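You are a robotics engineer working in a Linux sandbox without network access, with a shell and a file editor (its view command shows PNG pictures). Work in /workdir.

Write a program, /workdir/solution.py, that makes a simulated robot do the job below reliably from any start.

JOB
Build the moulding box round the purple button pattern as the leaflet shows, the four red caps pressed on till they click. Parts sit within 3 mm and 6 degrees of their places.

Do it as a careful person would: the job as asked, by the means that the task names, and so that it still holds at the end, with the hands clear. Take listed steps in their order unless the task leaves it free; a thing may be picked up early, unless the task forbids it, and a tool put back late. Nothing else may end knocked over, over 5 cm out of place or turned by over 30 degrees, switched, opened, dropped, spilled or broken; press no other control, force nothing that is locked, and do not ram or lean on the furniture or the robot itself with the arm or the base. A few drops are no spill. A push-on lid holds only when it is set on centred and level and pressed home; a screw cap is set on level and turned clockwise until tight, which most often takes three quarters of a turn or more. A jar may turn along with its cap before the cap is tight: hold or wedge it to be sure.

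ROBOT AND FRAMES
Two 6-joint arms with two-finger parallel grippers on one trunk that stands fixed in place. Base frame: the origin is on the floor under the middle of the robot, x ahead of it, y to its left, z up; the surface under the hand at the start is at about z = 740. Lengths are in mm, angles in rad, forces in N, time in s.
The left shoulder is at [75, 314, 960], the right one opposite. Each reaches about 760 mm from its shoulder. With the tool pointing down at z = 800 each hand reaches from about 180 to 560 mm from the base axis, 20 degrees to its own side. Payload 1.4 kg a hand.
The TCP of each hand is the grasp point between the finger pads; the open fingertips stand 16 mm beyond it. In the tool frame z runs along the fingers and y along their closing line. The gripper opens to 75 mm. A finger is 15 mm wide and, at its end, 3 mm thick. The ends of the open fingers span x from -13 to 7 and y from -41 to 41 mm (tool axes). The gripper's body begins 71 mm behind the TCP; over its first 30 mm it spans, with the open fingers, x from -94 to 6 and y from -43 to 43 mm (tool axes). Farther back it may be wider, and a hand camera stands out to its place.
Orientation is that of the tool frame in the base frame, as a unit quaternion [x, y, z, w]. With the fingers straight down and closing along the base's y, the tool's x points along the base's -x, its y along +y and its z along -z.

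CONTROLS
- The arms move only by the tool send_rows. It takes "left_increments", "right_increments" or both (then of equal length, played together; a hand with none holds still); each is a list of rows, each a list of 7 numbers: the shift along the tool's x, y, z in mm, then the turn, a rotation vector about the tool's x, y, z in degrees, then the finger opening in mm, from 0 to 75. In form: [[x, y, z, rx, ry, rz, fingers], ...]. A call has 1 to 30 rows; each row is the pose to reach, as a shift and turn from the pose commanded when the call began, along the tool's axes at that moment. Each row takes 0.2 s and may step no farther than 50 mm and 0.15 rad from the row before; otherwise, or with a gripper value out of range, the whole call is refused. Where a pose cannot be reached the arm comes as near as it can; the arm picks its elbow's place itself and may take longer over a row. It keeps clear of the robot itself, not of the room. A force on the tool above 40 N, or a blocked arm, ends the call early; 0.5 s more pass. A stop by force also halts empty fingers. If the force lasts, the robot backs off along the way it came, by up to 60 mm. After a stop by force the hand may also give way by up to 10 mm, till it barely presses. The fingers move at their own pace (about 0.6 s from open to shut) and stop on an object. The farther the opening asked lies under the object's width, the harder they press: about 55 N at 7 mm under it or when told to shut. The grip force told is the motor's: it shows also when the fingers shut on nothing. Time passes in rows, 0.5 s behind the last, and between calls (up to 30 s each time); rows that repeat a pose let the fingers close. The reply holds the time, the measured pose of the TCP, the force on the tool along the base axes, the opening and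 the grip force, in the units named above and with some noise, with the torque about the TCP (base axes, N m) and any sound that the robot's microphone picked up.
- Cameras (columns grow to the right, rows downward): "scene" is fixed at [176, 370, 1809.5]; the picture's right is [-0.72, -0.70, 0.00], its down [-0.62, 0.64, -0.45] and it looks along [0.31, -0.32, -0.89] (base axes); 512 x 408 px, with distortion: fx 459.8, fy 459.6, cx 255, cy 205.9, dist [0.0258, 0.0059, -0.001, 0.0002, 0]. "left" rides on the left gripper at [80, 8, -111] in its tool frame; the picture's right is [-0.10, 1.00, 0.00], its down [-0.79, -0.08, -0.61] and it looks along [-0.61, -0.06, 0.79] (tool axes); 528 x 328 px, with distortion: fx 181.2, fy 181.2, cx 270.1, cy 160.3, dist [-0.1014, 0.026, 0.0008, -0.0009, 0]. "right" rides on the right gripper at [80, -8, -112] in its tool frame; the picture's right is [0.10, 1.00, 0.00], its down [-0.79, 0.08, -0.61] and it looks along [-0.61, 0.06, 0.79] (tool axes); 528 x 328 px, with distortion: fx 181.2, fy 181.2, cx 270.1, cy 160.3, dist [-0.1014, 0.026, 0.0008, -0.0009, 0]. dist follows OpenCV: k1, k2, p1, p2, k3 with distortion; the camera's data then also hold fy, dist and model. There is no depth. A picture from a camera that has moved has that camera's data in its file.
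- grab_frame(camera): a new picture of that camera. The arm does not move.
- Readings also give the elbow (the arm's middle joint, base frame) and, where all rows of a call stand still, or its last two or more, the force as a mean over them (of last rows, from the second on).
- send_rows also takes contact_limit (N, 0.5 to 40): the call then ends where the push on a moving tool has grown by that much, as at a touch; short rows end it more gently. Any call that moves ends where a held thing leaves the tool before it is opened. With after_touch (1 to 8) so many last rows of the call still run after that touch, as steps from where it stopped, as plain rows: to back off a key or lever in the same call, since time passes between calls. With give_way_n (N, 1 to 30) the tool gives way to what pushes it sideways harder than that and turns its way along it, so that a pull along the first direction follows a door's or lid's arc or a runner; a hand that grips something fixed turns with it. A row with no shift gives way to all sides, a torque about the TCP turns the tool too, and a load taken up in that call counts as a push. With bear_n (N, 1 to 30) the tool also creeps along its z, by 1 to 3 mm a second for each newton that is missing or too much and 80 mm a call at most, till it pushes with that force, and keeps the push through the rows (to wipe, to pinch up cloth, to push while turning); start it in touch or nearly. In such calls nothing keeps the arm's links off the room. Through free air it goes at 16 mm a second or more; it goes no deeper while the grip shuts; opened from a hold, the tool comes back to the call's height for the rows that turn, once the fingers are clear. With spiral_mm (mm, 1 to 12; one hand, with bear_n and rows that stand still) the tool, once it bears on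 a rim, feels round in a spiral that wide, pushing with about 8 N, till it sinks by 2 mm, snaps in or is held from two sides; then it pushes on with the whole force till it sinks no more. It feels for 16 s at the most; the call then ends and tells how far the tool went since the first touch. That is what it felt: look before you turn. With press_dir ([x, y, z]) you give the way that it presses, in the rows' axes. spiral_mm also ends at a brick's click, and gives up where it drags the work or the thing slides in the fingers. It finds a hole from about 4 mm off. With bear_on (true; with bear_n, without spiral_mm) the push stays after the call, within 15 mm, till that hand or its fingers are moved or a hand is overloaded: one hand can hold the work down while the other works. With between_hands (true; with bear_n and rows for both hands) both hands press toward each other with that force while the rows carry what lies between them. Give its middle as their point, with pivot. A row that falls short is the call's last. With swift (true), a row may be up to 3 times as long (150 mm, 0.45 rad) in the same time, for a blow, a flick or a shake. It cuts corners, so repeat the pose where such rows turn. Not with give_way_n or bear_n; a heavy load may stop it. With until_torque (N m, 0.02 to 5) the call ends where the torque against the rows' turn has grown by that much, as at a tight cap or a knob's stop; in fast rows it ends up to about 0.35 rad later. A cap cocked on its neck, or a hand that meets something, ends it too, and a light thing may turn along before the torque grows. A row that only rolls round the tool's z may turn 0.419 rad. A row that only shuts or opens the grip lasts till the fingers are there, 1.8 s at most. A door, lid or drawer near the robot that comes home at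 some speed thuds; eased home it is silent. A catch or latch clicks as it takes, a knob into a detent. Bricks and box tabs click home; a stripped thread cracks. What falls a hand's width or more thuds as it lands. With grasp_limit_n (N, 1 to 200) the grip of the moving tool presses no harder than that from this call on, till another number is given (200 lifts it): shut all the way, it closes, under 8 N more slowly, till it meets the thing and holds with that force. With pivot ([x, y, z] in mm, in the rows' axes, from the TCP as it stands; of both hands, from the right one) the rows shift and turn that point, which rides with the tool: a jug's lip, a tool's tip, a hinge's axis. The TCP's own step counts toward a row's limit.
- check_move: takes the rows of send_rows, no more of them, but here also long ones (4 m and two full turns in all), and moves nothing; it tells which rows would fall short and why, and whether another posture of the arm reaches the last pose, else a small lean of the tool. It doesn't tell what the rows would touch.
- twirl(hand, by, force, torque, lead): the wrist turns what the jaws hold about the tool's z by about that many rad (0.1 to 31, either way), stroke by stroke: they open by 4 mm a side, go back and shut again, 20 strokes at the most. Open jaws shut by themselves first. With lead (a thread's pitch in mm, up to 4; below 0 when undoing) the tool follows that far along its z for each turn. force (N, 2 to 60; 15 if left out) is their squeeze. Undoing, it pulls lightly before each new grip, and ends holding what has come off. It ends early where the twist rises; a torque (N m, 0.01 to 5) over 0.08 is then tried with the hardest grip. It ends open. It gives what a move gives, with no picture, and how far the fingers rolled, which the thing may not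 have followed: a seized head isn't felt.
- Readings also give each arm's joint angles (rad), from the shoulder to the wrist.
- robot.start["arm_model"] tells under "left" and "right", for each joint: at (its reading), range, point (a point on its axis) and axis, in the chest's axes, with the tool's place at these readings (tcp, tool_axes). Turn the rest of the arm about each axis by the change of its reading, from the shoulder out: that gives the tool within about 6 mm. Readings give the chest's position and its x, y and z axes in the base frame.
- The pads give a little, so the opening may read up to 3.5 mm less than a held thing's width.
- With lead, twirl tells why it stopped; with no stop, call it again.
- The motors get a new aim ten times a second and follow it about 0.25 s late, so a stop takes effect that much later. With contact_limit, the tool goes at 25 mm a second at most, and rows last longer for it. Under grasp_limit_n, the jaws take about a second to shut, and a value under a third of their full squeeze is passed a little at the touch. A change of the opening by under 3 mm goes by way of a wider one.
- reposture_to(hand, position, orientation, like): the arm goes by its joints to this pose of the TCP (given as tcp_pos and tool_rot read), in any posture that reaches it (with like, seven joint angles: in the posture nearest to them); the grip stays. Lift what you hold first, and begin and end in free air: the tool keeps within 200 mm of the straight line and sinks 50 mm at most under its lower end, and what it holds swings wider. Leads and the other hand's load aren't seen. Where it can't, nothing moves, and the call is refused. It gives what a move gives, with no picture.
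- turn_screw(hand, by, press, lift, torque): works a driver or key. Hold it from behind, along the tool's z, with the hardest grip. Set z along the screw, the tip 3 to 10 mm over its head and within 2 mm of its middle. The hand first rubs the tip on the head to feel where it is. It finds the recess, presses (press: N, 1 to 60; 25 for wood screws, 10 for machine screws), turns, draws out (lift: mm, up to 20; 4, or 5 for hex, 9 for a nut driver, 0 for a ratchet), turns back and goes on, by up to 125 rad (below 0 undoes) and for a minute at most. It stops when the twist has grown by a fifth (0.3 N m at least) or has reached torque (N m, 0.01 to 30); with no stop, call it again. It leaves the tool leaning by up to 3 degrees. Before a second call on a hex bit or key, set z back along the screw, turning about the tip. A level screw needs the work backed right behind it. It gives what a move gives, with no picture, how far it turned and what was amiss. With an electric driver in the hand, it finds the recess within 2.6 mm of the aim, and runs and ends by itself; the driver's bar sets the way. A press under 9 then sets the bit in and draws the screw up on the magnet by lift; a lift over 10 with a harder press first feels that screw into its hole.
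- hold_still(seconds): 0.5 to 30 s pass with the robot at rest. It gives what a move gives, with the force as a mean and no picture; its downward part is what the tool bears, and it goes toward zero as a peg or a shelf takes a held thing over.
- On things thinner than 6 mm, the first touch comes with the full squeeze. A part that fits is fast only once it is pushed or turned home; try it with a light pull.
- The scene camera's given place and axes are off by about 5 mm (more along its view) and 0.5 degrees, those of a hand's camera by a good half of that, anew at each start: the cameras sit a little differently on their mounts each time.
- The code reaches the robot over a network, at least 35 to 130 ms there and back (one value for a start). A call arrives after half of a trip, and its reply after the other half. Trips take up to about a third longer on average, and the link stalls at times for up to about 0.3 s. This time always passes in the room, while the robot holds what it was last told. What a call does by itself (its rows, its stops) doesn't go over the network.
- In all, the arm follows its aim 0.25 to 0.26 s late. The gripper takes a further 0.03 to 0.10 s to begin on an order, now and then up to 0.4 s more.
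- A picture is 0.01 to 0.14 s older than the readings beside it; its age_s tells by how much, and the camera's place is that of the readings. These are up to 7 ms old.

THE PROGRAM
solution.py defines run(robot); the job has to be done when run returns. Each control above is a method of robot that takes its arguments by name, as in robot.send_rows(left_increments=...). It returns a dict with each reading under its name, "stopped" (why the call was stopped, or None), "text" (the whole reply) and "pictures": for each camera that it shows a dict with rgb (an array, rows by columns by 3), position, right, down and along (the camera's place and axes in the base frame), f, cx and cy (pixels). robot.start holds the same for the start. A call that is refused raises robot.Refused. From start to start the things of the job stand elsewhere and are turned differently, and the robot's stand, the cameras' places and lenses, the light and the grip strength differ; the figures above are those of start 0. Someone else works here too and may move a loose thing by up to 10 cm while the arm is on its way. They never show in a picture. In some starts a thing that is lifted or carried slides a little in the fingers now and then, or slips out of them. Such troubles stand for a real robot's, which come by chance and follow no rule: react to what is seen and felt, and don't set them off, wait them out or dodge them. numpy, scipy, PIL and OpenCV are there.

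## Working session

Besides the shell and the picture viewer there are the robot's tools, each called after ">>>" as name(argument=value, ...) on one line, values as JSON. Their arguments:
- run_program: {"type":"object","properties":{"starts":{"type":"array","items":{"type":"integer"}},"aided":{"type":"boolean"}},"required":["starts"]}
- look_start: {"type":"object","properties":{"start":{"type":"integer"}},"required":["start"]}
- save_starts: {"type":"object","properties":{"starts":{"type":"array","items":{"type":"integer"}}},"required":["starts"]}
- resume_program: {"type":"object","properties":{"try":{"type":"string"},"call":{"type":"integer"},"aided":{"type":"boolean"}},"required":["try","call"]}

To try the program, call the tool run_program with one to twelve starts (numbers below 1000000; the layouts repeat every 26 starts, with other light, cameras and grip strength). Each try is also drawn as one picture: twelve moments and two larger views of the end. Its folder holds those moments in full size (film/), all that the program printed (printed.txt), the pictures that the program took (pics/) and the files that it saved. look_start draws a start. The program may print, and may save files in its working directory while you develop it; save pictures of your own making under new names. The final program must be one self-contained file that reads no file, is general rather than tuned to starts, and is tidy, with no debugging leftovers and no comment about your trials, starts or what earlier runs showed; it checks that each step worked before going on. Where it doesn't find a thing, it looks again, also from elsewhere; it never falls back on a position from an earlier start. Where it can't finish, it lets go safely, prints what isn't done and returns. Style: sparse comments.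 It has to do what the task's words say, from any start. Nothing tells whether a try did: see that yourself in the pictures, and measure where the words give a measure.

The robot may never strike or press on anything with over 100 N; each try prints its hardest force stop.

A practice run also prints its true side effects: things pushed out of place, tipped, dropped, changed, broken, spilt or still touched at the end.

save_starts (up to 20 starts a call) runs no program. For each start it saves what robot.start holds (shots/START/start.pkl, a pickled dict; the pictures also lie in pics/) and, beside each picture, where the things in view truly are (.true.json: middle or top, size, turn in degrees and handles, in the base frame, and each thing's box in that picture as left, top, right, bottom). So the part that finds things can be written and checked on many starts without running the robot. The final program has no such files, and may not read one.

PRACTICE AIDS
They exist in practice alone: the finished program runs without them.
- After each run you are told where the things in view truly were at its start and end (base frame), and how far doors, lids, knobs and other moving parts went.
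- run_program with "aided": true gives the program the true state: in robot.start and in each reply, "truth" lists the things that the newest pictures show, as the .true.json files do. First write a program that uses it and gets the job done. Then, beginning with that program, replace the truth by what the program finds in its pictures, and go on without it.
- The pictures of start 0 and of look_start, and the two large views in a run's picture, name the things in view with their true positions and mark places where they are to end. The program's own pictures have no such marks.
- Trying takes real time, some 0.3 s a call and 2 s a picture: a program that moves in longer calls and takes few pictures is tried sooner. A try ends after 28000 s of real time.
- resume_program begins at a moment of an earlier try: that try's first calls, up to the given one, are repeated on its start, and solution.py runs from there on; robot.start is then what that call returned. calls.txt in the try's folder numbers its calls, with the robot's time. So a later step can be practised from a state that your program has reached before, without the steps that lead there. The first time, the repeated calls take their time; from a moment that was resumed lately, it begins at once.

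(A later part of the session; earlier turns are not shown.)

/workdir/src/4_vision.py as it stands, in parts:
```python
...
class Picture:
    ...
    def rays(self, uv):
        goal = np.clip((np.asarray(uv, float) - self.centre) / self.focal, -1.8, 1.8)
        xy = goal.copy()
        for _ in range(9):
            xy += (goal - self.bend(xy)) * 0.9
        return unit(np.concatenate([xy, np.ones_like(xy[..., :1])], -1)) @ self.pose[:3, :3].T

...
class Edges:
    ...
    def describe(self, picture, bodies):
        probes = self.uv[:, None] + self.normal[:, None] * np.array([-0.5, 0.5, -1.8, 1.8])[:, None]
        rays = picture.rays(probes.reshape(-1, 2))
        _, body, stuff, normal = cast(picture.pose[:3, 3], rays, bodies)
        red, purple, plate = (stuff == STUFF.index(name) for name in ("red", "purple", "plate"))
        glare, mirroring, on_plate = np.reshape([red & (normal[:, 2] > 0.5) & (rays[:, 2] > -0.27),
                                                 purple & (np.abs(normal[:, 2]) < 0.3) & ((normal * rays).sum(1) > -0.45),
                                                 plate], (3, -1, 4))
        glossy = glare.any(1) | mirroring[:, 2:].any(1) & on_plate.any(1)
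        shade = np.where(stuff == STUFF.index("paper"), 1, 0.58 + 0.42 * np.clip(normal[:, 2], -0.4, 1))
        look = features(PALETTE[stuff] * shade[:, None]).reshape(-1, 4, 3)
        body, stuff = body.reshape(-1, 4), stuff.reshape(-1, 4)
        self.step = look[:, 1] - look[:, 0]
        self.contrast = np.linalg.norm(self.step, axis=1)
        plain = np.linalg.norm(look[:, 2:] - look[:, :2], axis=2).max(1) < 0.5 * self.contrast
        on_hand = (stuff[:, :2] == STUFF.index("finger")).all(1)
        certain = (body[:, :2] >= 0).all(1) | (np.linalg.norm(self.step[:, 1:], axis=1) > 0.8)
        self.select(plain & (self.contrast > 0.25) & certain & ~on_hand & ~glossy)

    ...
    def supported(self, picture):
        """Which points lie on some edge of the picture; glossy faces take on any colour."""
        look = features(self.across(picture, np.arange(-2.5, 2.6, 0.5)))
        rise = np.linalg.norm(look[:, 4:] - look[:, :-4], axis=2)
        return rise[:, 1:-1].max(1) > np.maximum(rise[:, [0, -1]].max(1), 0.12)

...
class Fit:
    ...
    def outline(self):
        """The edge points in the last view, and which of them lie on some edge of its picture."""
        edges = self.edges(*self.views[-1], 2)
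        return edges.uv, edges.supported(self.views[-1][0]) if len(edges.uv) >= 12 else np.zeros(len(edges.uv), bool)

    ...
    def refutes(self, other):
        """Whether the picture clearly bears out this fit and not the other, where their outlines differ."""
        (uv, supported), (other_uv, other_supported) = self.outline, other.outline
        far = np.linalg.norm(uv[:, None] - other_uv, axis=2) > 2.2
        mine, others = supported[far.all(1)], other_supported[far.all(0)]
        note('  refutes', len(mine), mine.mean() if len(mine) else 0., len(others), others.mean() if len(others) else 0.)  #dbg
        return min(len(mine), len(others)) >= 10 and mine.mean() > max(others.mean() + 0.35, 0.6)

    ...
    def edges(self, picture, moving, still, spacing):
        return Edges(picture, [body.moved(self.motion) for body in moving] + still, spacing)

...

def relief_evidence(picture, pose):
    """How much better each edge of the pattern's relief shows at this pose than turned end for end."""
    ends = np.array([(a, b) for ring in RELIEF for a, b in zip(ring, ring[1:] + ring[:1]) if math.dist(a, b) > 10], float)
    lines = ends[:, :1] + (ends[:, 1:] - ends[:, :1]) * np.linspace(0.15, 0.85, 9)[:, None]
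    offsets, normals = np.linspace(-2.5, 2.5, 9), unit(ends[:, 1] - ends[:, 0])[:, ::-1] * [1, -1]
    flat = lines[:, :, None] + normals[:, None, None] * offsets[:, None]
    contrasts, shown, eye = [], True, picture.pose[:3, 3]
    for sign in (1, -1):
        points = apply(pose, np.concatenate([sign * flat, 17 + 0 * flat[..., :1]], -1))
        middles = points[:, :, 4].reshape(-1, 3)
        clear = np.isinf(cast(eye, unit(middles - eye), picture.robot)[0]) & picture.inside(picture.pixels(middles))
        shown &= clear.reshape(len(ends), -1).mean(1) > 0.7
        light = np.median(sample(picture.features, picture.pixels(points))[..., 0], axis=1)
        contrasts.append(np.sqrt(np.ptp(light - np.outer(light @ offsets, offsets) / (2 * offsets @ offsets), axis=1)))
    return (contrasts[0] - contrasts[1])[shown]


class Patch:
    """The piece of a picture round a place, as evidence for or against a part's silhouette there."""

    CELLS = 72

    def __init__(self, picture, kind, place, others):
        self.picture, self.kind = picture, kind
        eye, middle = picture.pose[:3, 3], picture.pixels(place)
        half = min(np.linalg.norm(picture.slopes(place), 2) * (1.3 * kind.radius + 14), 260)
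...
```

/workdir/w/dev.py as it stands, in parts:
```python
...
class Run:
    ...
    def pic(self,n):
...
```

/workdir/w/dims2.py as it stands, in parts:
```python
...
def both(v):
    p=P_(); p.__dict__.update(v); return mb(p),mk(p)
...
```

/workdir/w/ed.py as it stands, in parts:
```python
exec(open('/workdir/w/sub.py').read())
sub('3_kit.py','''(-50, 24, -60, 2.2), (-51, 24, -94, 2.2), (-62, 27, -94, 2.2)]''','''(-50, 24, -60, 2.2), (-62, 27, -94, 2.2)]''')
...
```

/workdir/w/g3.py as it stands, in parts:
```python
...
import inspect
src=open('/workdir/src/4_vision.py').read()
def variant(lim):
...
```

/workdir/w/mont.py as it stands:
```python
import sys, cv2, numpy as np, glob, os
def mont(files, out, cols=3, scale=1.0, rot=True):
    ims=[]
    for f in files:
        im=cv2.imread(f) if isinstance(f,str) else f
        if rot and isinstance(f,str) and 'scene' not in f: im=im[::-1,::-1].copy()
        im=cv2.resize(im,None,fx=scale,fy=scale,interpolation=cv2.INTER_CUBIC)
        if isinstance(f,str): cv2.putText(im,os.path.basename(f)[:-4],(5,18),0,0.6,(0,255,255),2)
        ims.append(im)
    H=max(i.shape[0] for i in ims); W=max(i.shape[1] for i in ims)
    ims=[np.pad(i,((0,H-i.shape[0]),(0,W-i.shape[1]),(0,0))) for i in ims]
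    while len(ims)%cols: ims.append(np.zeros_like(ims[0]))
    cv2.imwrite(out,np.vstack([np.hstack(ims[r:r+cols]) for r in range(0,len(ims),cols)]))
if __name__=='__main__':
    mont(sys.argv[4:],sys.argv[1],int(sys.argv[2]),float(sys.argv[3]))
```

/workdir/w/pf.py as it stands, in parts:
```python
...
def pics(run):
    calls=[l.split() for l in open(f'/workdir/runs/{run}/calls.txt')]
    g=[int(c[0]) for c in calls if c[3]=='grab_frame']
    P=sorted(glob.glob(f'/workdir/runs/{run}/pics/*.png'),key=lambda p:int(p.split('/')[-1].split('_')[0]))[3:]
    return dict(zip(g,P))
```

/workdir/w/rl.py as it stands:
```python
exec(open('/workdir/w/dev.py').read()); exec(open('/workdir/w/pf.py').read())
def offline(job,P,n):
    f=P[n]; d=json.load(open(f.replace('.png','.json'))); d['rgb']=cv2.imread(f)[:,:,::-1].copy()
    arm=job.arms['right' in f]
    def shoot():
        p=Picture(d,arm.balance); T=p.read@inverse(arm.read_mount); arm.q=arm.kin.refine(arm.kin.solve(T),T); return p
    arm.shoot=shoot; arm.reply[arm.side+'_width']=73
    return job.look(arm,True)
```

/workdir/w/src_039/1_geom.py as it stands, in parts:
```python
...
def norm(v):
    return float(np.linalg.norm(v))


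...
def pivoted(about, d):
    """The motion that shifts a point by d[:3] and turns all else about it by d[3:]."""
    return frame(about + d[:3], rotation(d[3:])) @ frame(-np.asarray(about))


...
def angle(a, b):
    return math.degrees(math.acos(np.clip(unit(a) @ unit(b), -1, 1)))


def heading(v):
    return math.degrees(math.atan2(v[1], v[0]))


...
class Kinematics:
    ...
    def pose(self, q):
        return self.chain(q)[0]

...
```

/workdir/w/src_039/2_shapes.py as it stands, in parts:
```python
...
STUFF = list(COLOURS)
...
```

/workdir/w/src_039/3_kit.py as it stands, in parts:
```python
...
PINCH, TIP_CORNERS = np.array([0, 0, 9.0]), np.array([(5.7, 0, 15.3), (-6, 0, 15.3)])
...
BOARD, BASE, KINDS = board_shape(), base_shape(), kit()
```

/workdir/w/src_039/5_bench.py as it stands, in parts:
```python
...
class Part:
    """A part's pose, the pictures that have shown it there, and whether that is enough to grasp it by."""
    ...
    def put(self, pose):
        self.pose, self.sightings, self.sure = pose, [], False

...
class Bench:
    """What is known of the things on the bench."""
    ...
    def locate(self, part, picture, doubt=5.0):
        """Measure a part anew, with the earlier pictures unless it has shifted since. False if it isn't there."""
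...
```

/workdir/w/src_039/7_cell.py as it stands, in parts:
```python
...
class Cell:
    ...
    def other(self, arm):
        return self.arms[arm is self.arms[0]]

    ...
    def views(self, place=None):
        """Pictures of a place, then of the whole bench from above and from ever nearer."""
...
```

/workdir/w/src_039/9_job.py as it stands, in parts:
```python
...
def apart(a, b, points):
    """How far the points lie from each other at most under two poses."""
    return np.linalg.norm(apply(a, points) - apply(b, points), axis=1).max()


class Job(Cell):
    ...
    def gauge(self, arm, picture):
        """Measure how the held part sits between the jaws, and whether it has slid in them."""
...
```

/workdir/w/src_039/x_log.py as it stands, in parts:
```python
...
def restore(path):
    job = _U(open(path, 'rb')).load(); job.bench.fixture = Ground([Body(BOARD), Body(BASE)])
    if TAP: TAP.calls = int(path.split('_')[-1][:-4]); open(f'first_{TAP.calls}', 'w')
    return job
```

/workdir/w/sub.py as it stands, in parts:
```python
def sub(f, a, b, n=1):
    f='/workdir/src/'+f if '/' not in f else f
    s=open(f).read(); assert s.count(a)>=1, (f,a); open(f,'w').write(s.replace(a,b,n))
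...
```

```bash
cd /workdir && export OMP_NUM_THREADS=1; cat > w/rl2.py <<'E'
exec(open('/workdir/w/rl.py').read())
P=pics('043_start520'); job=restore('runs/044_start520/state_0_35.pkl')
src=open('src/4_vision.py').read(); a=src.index('def relief_evidence'); b=src.index('class Patch')
exec(src[a:b].replace('relief_evidence','both').replace('(contrasts[0] - contrasts[1])[shown]','np.array(contrasts)[:, shown]'))
part=[p for p in job.bench.parts if p.kind.name=='pattern'][0]
print([ (n,P[n].split('_')[-1][0]) for n in P if 35<n<135])
for n in [n for n in P if 36<n<128 and 'scene' not in P[n]]:
    p=offline(job,P,n); part.sightings=[]
    ok=job.bench.locate(part,p,8)
    c=both(p,part.pose)
    print(n,p.fitted,ok,part.middle,round(heading(part.pose[:3,0])),'elev',round(angle(p.pose[:3,3]-part.middle,Z)),c[0],c[1],'%.3f'%(c[0]-c[1]).mean())
E
python3 w/rl2.py 2>&1 | cut -c1-200; grep -n "^RELIEF" -A3 src/3_kit.py; grep -h "relief" runs/03[2-7]_*/trace.txt | wc -l; grep -l "DROPPED pattern" runs/0*/trace.txt | paste -s
```

```text
[(39, 'l'), (42, 'l'), (46, 'l'), (50, 'l'), (52, 'l'), (59, 'l'), (62, 'l'), (65, 'l'), (69, 'l'), (76, 'r'), (80, 'r'), (93, 'l'), (96, 'l'), (100, 'l'), (103, 'l'), (107, 'l'), (114, 'l'), (117, 'l
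39 True True [-145.56  252.04    7.94] 179 elev 57 [0.21 0.51 0.49 0.28 0.61 0.3  0.68] [0.55 0.36 0.34 0.25 0.25 0.19 0.16] 0.140
42 True True [-145.48  251.93    8.05] 178 elev 73 [0.28 0.54 0.55 0.55 0.57 0.58 0.75] [0.73 0.42 0.35 0.39 0.35 0.37 0.18] 0.149
46 True True [-145.9   252.09    8.14] 179 elev 81 [0.27 0.33 0.25 0.14 0.4  0.51 0.5 ] [0.52 0.45 0.3  0.29 0.23 0.3  0.28] 0.005
50 True True [-145.85  252.01    8.13] 179 elev 81 [0.23 0.43 0.38 0.07 0.36 0.54 0.45] [0.53 0.48 0.35 0.25 0.28 0.26 0.29] 0.002
52 True True [-147.76  250.85    8.  ] 179 elev 70 [0.16 0.52 0.51 0.48 0.6  0.36 0.76] [0.74 0.45 0.43 0.36 0.37 0.3  0.08] 0.093
59 True True [-148.02  250.69    7.89] 179 elev 29 [0.37 0.34 0.35 0.21 0.35 0.3  0.46] [0.33 0.25 0.23 0.18 0.22 0.16 0.39] 0.091
62 True True [-147.96  250.64    7.88] 179 elev 30 [0.44 0.29 0.35 0.16 0.46 0.3  0.5 ] [0.39 0.21 0.23 0.23 0.18 0.13 0.45] 0.098
65 True True [-147.57  250.69    7.93] 179 elev 49 [0.15 0.16 0.51 0.14 0.4  0.31 0.44] [0.42 0.28 0.21 0.1  0.17 0.12 0.13] 0.097
69 True True [-147.84  250.8     7.85] 179 elev 56 [0.13 0.43 0.48 0.26 0.59 0.27 0.67] [0.58 0.4  0.32 0.2  0.24 0.18 0.13] 0.109
76 True True [-147.82  251.4     8.15] 179 elev 73 [0.14 0.61 0.27 0.61 0.77 0.45 0.86] [0.82 0.52 0.45 0.37 0.43 0.28 0.1 ] 0.107
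80 True True [-148.31  251.91    8.37] 179 elev 83 [0.5  0.4  0.36 0.31] [0.48 0.24 0.25 0.47] 0.032
93 True True [-150.4   248.99    7.87] -174 elev 29 [0.34 0.29 0.36 0.18 0.39 0.27 0.48] [0.33 0.21 0.19 0.19 0.16 0.15 0.36] 0.106
96 True True [-149.93  249.06    7.89] -174 elev 50 [0.15 0.19 0.52 0.17 0.41 0.36 0.33] [0.34 0.21 0.22 0.16 0.21 0.1  0.13] 0.109
100 True True [-150.18  249.34    7.95] -174 elev 56 [0.14 0.4  0.52 0.26 0.68 0.39 0.64] [0.53 0.49 0.21 0.32 0.2  0.19 0.08] 0.144
103 True True [-149.99  249.42    7.9 ] -174 elev 51 [0.2  0.52 0.55 0.22 0.58 0.41 0.74] [0.52 0.35 0.31 0.31 0.25 0.11 0.2 ] 0.167
107 True True [-150.11  249.34    7.85] -174 elev 60 [0.22 0.68 0.7  0.19 0.63 0.23 0.74] [0.64 0.43 0.41 0.19 0.33 0.23 0.18] 0.140
114 True True [-150.37  248.98    7.88] -174 elev 29 [0.42 0.31 0.35 0.19 0.39 0.3  0.46] [0.35 0.23 0.24 0.19 0.19 0.16 0.44] 0.088
117 True True [-149.95  249.04    7.88] -174 elev 49 [0.12 0.19 0.49 0.14 0.4  0.33 0.35] [0.35 0.2  0.21 0.14 0.2  0.12 0.09] 0.102
121 True True [-150.22  249.53    7.95] -174 elev 62 [0.1  0.54 0.52 0.4  0.67 0.22 0.76] [0.68 0.44 0.38 0.32 0.3  0.22 0.09] 0.112
124 True True [-149.99  249.42    8.  ] -174 elev 69 [0.07 0.58 0.64 0.47 0.63 0.36 0.78] [0.75 0.48 0.37 0.39 0.32 0.37 0.09] 0.109
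126 True True [-150.34  249.37    8.19] -174 elev 77 [0.24 0.57 0.43 0.47 0.48 0.64 0.69] [0.71 0.29 0.4  0.43 0.3  0.35 0.3 ] 0.106
11:RELIEF = [[(-29, -11), (-29, 11), (-9, 0)]] + [[(x, -11), (x, 11), (x + 7, 11), (x + 7, -11)] for x in (8, 20)]
12-PINCH, TIP_CORNERS = np.array([0, 0, 9.0]), np.array([(5.7, 0, 15.3), (-6, 0, 15.3)])
13-PAD = np.array([(x, 0, z) for z in range(-21, 16, 3) for x in range(-15, 6, 2) if x > 0.93 * z - 20.5])
14-QUARTERS = list(itertools.product((-1, 1), (-1, 1)))
238
runs/029_start112/trace.txt	runs/030_start15/trace.txt	runs/030_start8/trace.txt	runs/032_start0/trace.txt	runs/032_start11/trace.txt	runs/032_start12/trace.txt	runs/032_start15/trace.txt	runs/032_start20/trace.txt	runs/032_start3/trace.txt	runs/032_start4/trace.txt	runs/032_start8/trace.txt	runs/035_start172/trace.txt
```

```bash
cd /workdir && sed -n '/    def discover/,/    def read_relief/p' src/5_bench.py
```

```text
    def discover(self, pictures):
        """Look in these pictures for the parts whose places aren't known."""
        found, pictures = {}, list(filter(None, pictures))
        for picture, kind in itertools.product(pictures, KINDS.values()):
            missing = [part for part in self.parts if part.kind is kind and part.pose is None]
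            for uv, level in self.blobs(picture, kind) if missing else ():
                poses = self.guesses(missing[0], picture, uv, level, pictures)
                if poses:
                    part = missing.pop(0)
                    part.put(poses[0])
                    part.relief, found[part] = (), poses
                    note('found', kind.name, part.middle, angle(poses[0][:3, 2], Z))  #dbg
                    if not missing:
                        break
        for part, poses in found.items():
            self.identify(part, poses, pictures)

    def sighting(self, part, picture):
        """A picture with all else that stands in it."""
        return picture, self.bodies(part) + picture.robot

    def measure(self, part, sightings, spread, searches=()):
        """Fit the part's edges; its pose is taken over if they agree."""
        fit = Fit([(picture, [part.body(True)], others) for picture, others in sightings], part.middle, spread,
                  (4, 3, 2), searches)
        if fit.quality > 0.5:
            before, part.pose = part.pose, fit.motion @ part.pose
            if part.kind.round:
                part.pose[:3, :3] = swing(before[:3, 2], part.pose[:3, 2]) @ before[:3, :3]
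        return fit

    def measure_resting(self, part, sightings, doubt, searches=()):
        """Fit a loose part in a pose in which it can rest."""
        rack = racked(part.kind, part.pose)
        if rack is not None:
            part.pose = rack
            return self.measure(part, sightings, spread_of((0.8, 1.5 * doubt, 0.3), (0.3, 1, 0.6)), searches)
        fit = self.measure(part, sightings, spread_of((doubt, doubt, 0.6), (2, 2, 2 * doubt)), searches)
        rest = settled(part.kind, part.pose, self.ground(part))
        if fit.quality > 0.5 and angle(rest[:3, 2], part.pose[:3, 2]) < 5 and abs(rest[2, 3] - part.pose[2, 3]) < 3:
            part.pose, level = rest, np.abs(rest[2, :3]).max() > 0.9999
            fit = self.measure(part, sightings, spread_of((2, 2, 0.15 if level else 0.6), (0.3, 0.3, 3) if level else 2))
        return fit

    def identify(self, part, poses, pictures):
        """Of some guesses at a part's pose, take the one whose edges show best in the pictures."""
        part.put(poses[0])
        sightings = [self.sighting(part, p) for p in pictures if p.fitted and p.inside(p.pixels(part.middle), -10)]
        sightings = sorted(sightings, key=lambda s: len(Edges(s[0], [part.body(True)] + s[1]).uv))[-3:]
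        options = []
        stages = [(3, (), True), (6, (WIDE, NARROW), True), (3, (NARROW, NARROW), False), (9, (WIDE, NARROW), True),
                  (8, (WIDE, NARROW), False)]
        for doubt, searches, resting in stages if len(sightings) > 1 else stages[:2 * len(sightings)]:
            for rank, pose in enumerate(poses):
                part.pose = pose
                if resting:
                    fit, odd = self.measure_resting(part, sightings, doubt, searches), 0.0
                else:
                    fit = self.measure(part, sightings, spread_of(doubt, 15), searches)
                    lifts = [ground.lift(apply(part.pose, part.kind.points)) for ground in (self.fixture, self.ground(part))]
                    odd = 0.07 + 0.04 * max(lifts[0], -lifts[1], min(lifts[1], 2))
                showing = [s for s, share in zip(sightings, fit.shares) if share > 0.55]
                merit = fit.closeness * bool(showing) - 0.01 * (rank + doubt) - 0.08 * (part.pose[2, 2] < 0.7) - odd
                options.append((merit, len(options), part.pose, showing))
                note('  identify', part.kind.name, doubt, merit, np.array(fit.shares), part.middle, angle(part.pose[:3, 2], Z))  #dbg
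            if max(options)[0] > 0.62:
                break
        part.put(poses[0])
        if options and max(options)[0] > 0.35:
            merit, _, part.pose, part.sightings = max(options)
            part.sure = len(part.sightings) > 1 and merit > 0.55 and part.upright
        elif options and part.kind.colour == "grey" and max(self.shows(p, part)[0] for p in pictures) < 0.35:
            part.put(None)  # a shadow

    def read_relief(self, part, picture):
```

```bash
cd /workdir && export OMP_NUM_THREADS=1; cp -r src w/src_043; cat > w/gs.py <<'E'
"""gauge tests on logged pictures: false slides with the true anchor, and recovery from a displaced anchor"""
exec(open('/workdir/w/dev.py').read())
import types
def trial(R,n,anchor):
    p=R.pic(n); k=p.k; kind=KINDS[k['held'][0]]
    bench=Bench(); bench.parts=[Part(KINDS[a],T) for a,T,s in k['parts'] if T is not None]
    arm=types.SimpleNamespace(held=Part(kind),anchor=anchor,in_hand=anchor,held_width=k['opening']+1,former=None,illusions=[])
    job=Job.__new__(Job); job.bench=bench; job.gauge(arm,p); return arm
def err(a,b,kind): return apart(a,b,kind.points)
if __name__=='__main__':
    rng=np.random.default_rng(1)
    for name in sys.argv[1:]:
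        R=Run(name); ns=[n for n,k in sorted(R.kept.items()) if k['held'] and k['held'][0]=='short wall']
        if '186' in name: ns=[n for n in ns if n>=421]
        ns=ns[1:6]; truth=R.kept[ns[0]]['held'][1]; kind=KINDS['short wall']; out=[]; rec=[]
        for n in ns:
            out.append(max(err(trial(R,n,truth).in_hand,truth,kind) for _ in range(3)))
            for v in ([0,0,7,0,0,0],[0,0,-7,0,0,0],[6,0,0,0,0,0],[0,0,0,0,0.15,0],[0,0,0,0,-0.15,0]):
                rec.append(err(trial(R,n,pivoted(PINCH,np.array(v,float))@truth).in_hand,truth,kind))
        print(name,'false',np.array(out).round(1),'recovered',(np.reshape(rec,(-1,5))<4).sum(0),np.median(np.reshape(rec,(-1,5)),0).round(1))
E
nproc; for r in 040_start186 044_start525 041_start264 042_start283 041_start262 041_start270; do python3 w/gs.py $r & done; wait
```

```text
1
041_start270 false [0.1 0.5 0.6 0.4 0.6] recovered [0 0 2 0 0] [6.5 6.6 5.2 8.3 9. ]
041_start262 false [0.2 0.8 0.8 0.8 0.9] recovered [0 0 0 0 0] [ 6.6  6.5  6.  10.  10. ]
042_start283 false [0.1 0.6 0.6 0.6 0.6] recovered [0 0 2 0 0] [6.9 6.9 5.1 8.8 8.8]
040_start186 false [0.5 0.7 0.8 0.5 0.6] recovered [0 0 0 0 0] [ 6.7  7.   6.  12.2 11.3]
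041_start264 false [2.4 3.  0.6 0.6 0.7] recovered [0 0 0 0 0] [ 6.9  6.9  5.9 12.2 11.6]
044_start525 false [0.5 1.  0.8 0.8 3.3] recovered [0 0 0 0 0] [ 6.9  6.9  6.1 13.  12.4]
```

```bash
cd /workdir && export OMP_NUM_THREADS=1; cat > w/gs2.py <<'E'
__name__='x'; exec(open('/workdir/w/gs.py').read())
for name,n0,n in (('040_start186',421,429),('040_start186',421,427),('044_start520',243,245),('044_start520',256,259),('041_start269',None,540),('042_start285',None,512),('034_start164',None,106),('039_start194',None,472)):
    R=Run(name)
    if n0 is None: n0=max(m for m,k in R.kept.items() if m<n)
    if not R.kept[n0]['held']: print(name,'no anchor'); continue
    kind=KINDS[R.kept[n0]['held'][0]]; a=R.kept[n0]['held'][1]
    print(name,n,kind.name,np.array([err(trial(R,n,a).anchor,a,kind) for _ in range(12)]).round(0))
E
python3 w/gs2.py
python3 - <<'E'
exec(open('w/sub.py').read())
sub('4_vision.py','''        glare, mirroring, on_plate = np.reshape([red & (normal[:, 2] > 0.5) & (rays[:, 2] > -0.27),
                                                 purple & (np.abs(normal[:, 2]) < 0.3) & ((normal * rays).sum(1) > -0.45),
                                                 plate], (3, -1, 4))
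        glossy = glare.any(1) | mirroring[:, 2:].any(1) & on_plate.any(1)
''','''        facing = -(normal * rays).sum(1)
        glare, mirroring, on_plate, sheen = np.reshape([red & (normal[:, 2] > 0.5) & (rays[:, 2] > -0.27),
                                                        purple & (np.abs(normal[:, 2]) < 0.3) & (facing < 0.45),
                                                        plate, blue & (facing < 0.3)], (4, -1, 4))
        glossy = glare.any(1) | mirroring[:, 2:].any(1) & on_plate.any(1)
        self.may_fade = sheen[:, :2].any(1)  # a wall seen at a flat angle mirrors what lies behind it
''')
sub('4_vision.py','''red, purple, plate = (stuff == STUFF.index(name) for name in ("red", "purple", "plate"))''','''red, purple, blue, plate = (stuff == STUFF.index(name) for name in ("red", "purple", "blue", "plate"))''')
sub('4_vision.py','''        return edges.uv, edges.supported(self.views[-1][0]) if''','''        return edges, edges.supported(self.views[-1][0]) if''')
sub('4_vision.py','''        (uv, supported), (other_uv, other_supported) = self.outline, other.outline
        far = np.linalg.norm(uv[:, None] - other_uv, axis=2) > 2.2
        mine, others = supported[far.all(1)], other_supported[far.all(0)]
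''','''        (edges, supported), (other_edges, other_supported) = self.outline, other.outline
        far = np.linalg.norm(edges.uv[:, None] - other_edges.uv, axis=2) > 2.2
        mine, others = supported[far.all(1)], other_supported[far.all(0) & ~other_edges.may_fade]
''')
sub('5_bench.py','part.relief, found[part] = (), poses','found[part] = poses')
sub('5_bench.py','''whose edges show best in the pictures."""
        part.put(poses[0])
''','''whose edges show best in the pictures."""
        part.put(poses[0])
        part.relief = ()
''')
E
grep -n "^STUFF" src/*.py | cut -c1-200; grep -n "\.outline\b" src/*.py; python3 w/gs2.py
```

```text
040_start186 429 short wall [0. 0. 0. 0. 0. 0. 0. 0. 0. 0. 0. 0.]
040_start186 427 short wall [0. 0. 0. 0. 0. 0. 0. 0. 0. 0. 0. 0.]
044_start520 245 notched wall [ 7.  6.  6.  6. 12.  6.  6. 12. 13.  7.  6. 13.]
044_start520 259 notched wall [4. 3. 9. 4. 5. 6. 4. 5. 4. 4. 4. 4.]
041_start269 no anchor
042_start285 512 bridge [19. 19. 19. 19. 19. 19. 19. 19. 19. 19. 19. 19.]
034_start164 106 pattern [0. 0. 0. 0. 0. 0. 0. 0. 0. 0. 0. 0.]
039_start194 472 bridge [0. 0. 0. 0. 0. 0. 0. 0. 0. 0. 0. 0.]
src/2_shapes.py:11:STUFF = list(COLOURS)
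src/4_vision.py:119:                lines, owner = b.shape.outline(apply(inverse(b.pose), eye))
src/4_vision.py:289:        return float(self.outline[1].sum() / max(len(self.outline[1]), 1))
src/4_vision.py:293:        (edges, supported), (other_edges, other_supported) = self.outline, other.outline
040_start186 429 short wall [0. 0. 0. 0. 0. 0. 0. 0. 0. 0. 0. 0.]
040_start186 427 short wall [0. 0. 0. 0. 0. 0. 0. 0. 0. 0. 0. 0.]
044_start520 245 notched wall [ 7.  6.  6.  6. 12.  6.  6. 12. 13.  7.  6. 13.]
044_start520 259 notched wall [0. 0. 0. 0. 0. 0. 0. 0. 0. 0. 0. 0.]
041_start269 no anchor
042_start285 512 bridge [19. 19. 19. 19. 19. 19. 19. 19. 19. 19. 19. 19.]
034_start164 106 pattern [0. 0. 0. 0. 0. 0. 0. 0. 0. 0. 0. 0.]
039_start194 472 bridge [0. 0. 0. 0. 0. 0. 0. 0. 0. 0. 0. 0.]
```

```bash
cd /workdir; ls src w | head -120; md5sum solution.py; diff -r src w/src_043 | head -120; wc -l src/*.py solution.py
```

```text
src:
1_geom.py
2_shapes.py
3_kit.py
4_vision.py
5_bench.py
6_arm.py
7_cell.py
8_plan.py
9_job.py
x_log.py

w:
a.png
a0.png
a1.py
a13.png
a2.py
a3.py
b.png
ba.py
build.sh
c1.py
cases
cloud.npy
cmp.py
d1.py
d2.py
d3.py
d4.py
d5.py
d6.py
dev.py
dims.py
dims2.py
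e1.py
e10.py
e11.py
e12.py
e13.py
e14.py
e15.py
e16.py
e17.py
e18.py
e19.py
e2.py
e20.py
e21.py
e22.py
e23.py
e24.py
e3.py
e4.py
e5.py
e6.py
e7.py
e8.py
e9.py
ed.py
ed1.py
ed2.py
ends.py
f1.py
f2.py
f3.py
f4.py
final.sh
fit0.py
fric.py
g1.py
g2.py
g3.py
g4.py
gs.py
gs2.py
j1.py
keys.pkl
kicks.npy
l.txt
l1.py
l2.py
lag.pkl
layouts.pkl
located.pkl
m0.png
m1.png
m1.py
m2.png
m2.py
mk.py
models0.py
mont.py
o1
o1.py
o1.txt
o2
o2.txt
old
p1.py
p2.py
p3.py
p4.py
p5.py
p6.py
p7.py
p_a.txt
p_b.txt
par.pkl
pf.py
pk.py
plot.py
q1.py
r.sh
reach.py
rl.py
rl2.py
s.sh
s1.py
s2.py
c6cf7b539d0ba29dda6d9bc35b2abde8  solution.py
diff -r src/4_vision.py w/src_043/4_vision.py
155,159c155,158
<         red, purple, blue, plate = (stuff == STUFF.index(name) for name in ("red", "purple", "blue", "plate"))
<         facing = -(normal * rays).sum(1)
<         glare, mirroring, on_plate, sheen = np.reshape([red & (normal[:, 2] > 0.5) & (rays[:, 2] > -0.27),
<                                                         purple & (np.abs(normal[:, 2]) < 0.3) & (facing < 0.45),
<                                                         plate, blue & (facing < 0.3)], (4, -1, 4))
---
>         red, purple, plate = (stuff == STUFF.index(name) for name in ("red", "purple", "plate"))
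>         glare, mirroring, on_plate = np.reshape([red & (normal[:, 2] > 0.5) & (rays[:, 2] > -0.27),
>                                                  purple & (np.abs(normal[:, 2]) < 0.3) & ((normal * rays).sum(1) > -0.45),
>                                                  plate], (3, -1, 4))
161d159
<         self.may_fade = sheen[:, :2].any(1)  # a wall seen at a flat angle mirrors what lies behind it
285c283
<         return edges, edges.supported(self.views[-1][0]) if len(edges.uv) >= 12 else np.zeros(len(edges.uv), bool)
---
>         return edges.uv, edges.supported(self.views[-1][0]) if len(edges.uv) >= 12 else np.zeros(len(edges.uv), bool)
293,295c291,293
<         (edges, supported), (other_edges, other_supported) = self.outline, other.outline
<         far = np.linalg.norm(edges.uv[:, None] - other_edges.uv, axis=2) > 2.2
<         mine, others = supported[far.all(1)], other_supported[far.all(0) & ~other_edges.may_fade]
---
>         (uv, supported), (other_uv, other_supported) = self.outline, other.outline
>         far = np.linalg.norm(uv[:, None] - other_uv, axis=2) > 2.2
>         mine, others = supported[far.all(1)], other_supported[far.all(0)]
diff -r src/5_bench.py w/src_043/5_bench.py
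206c206
<                     found[part] = poses
---
>                     part.relief, found[part] = (), poses
243d242
<         part.relief = ()
   199 src/1_geom.py
   173 src/2_shapes.py
   186 src/3_kit.py
   376 src/4_vision.py
   328 src/5_bench.py
   330 src/6_arm.py
   177 src/7_cell.py
   344 src/8_plan.py
   422 src/9_job.py
    54 src/x_log.py
  2497 solution.py
  5086 total
```

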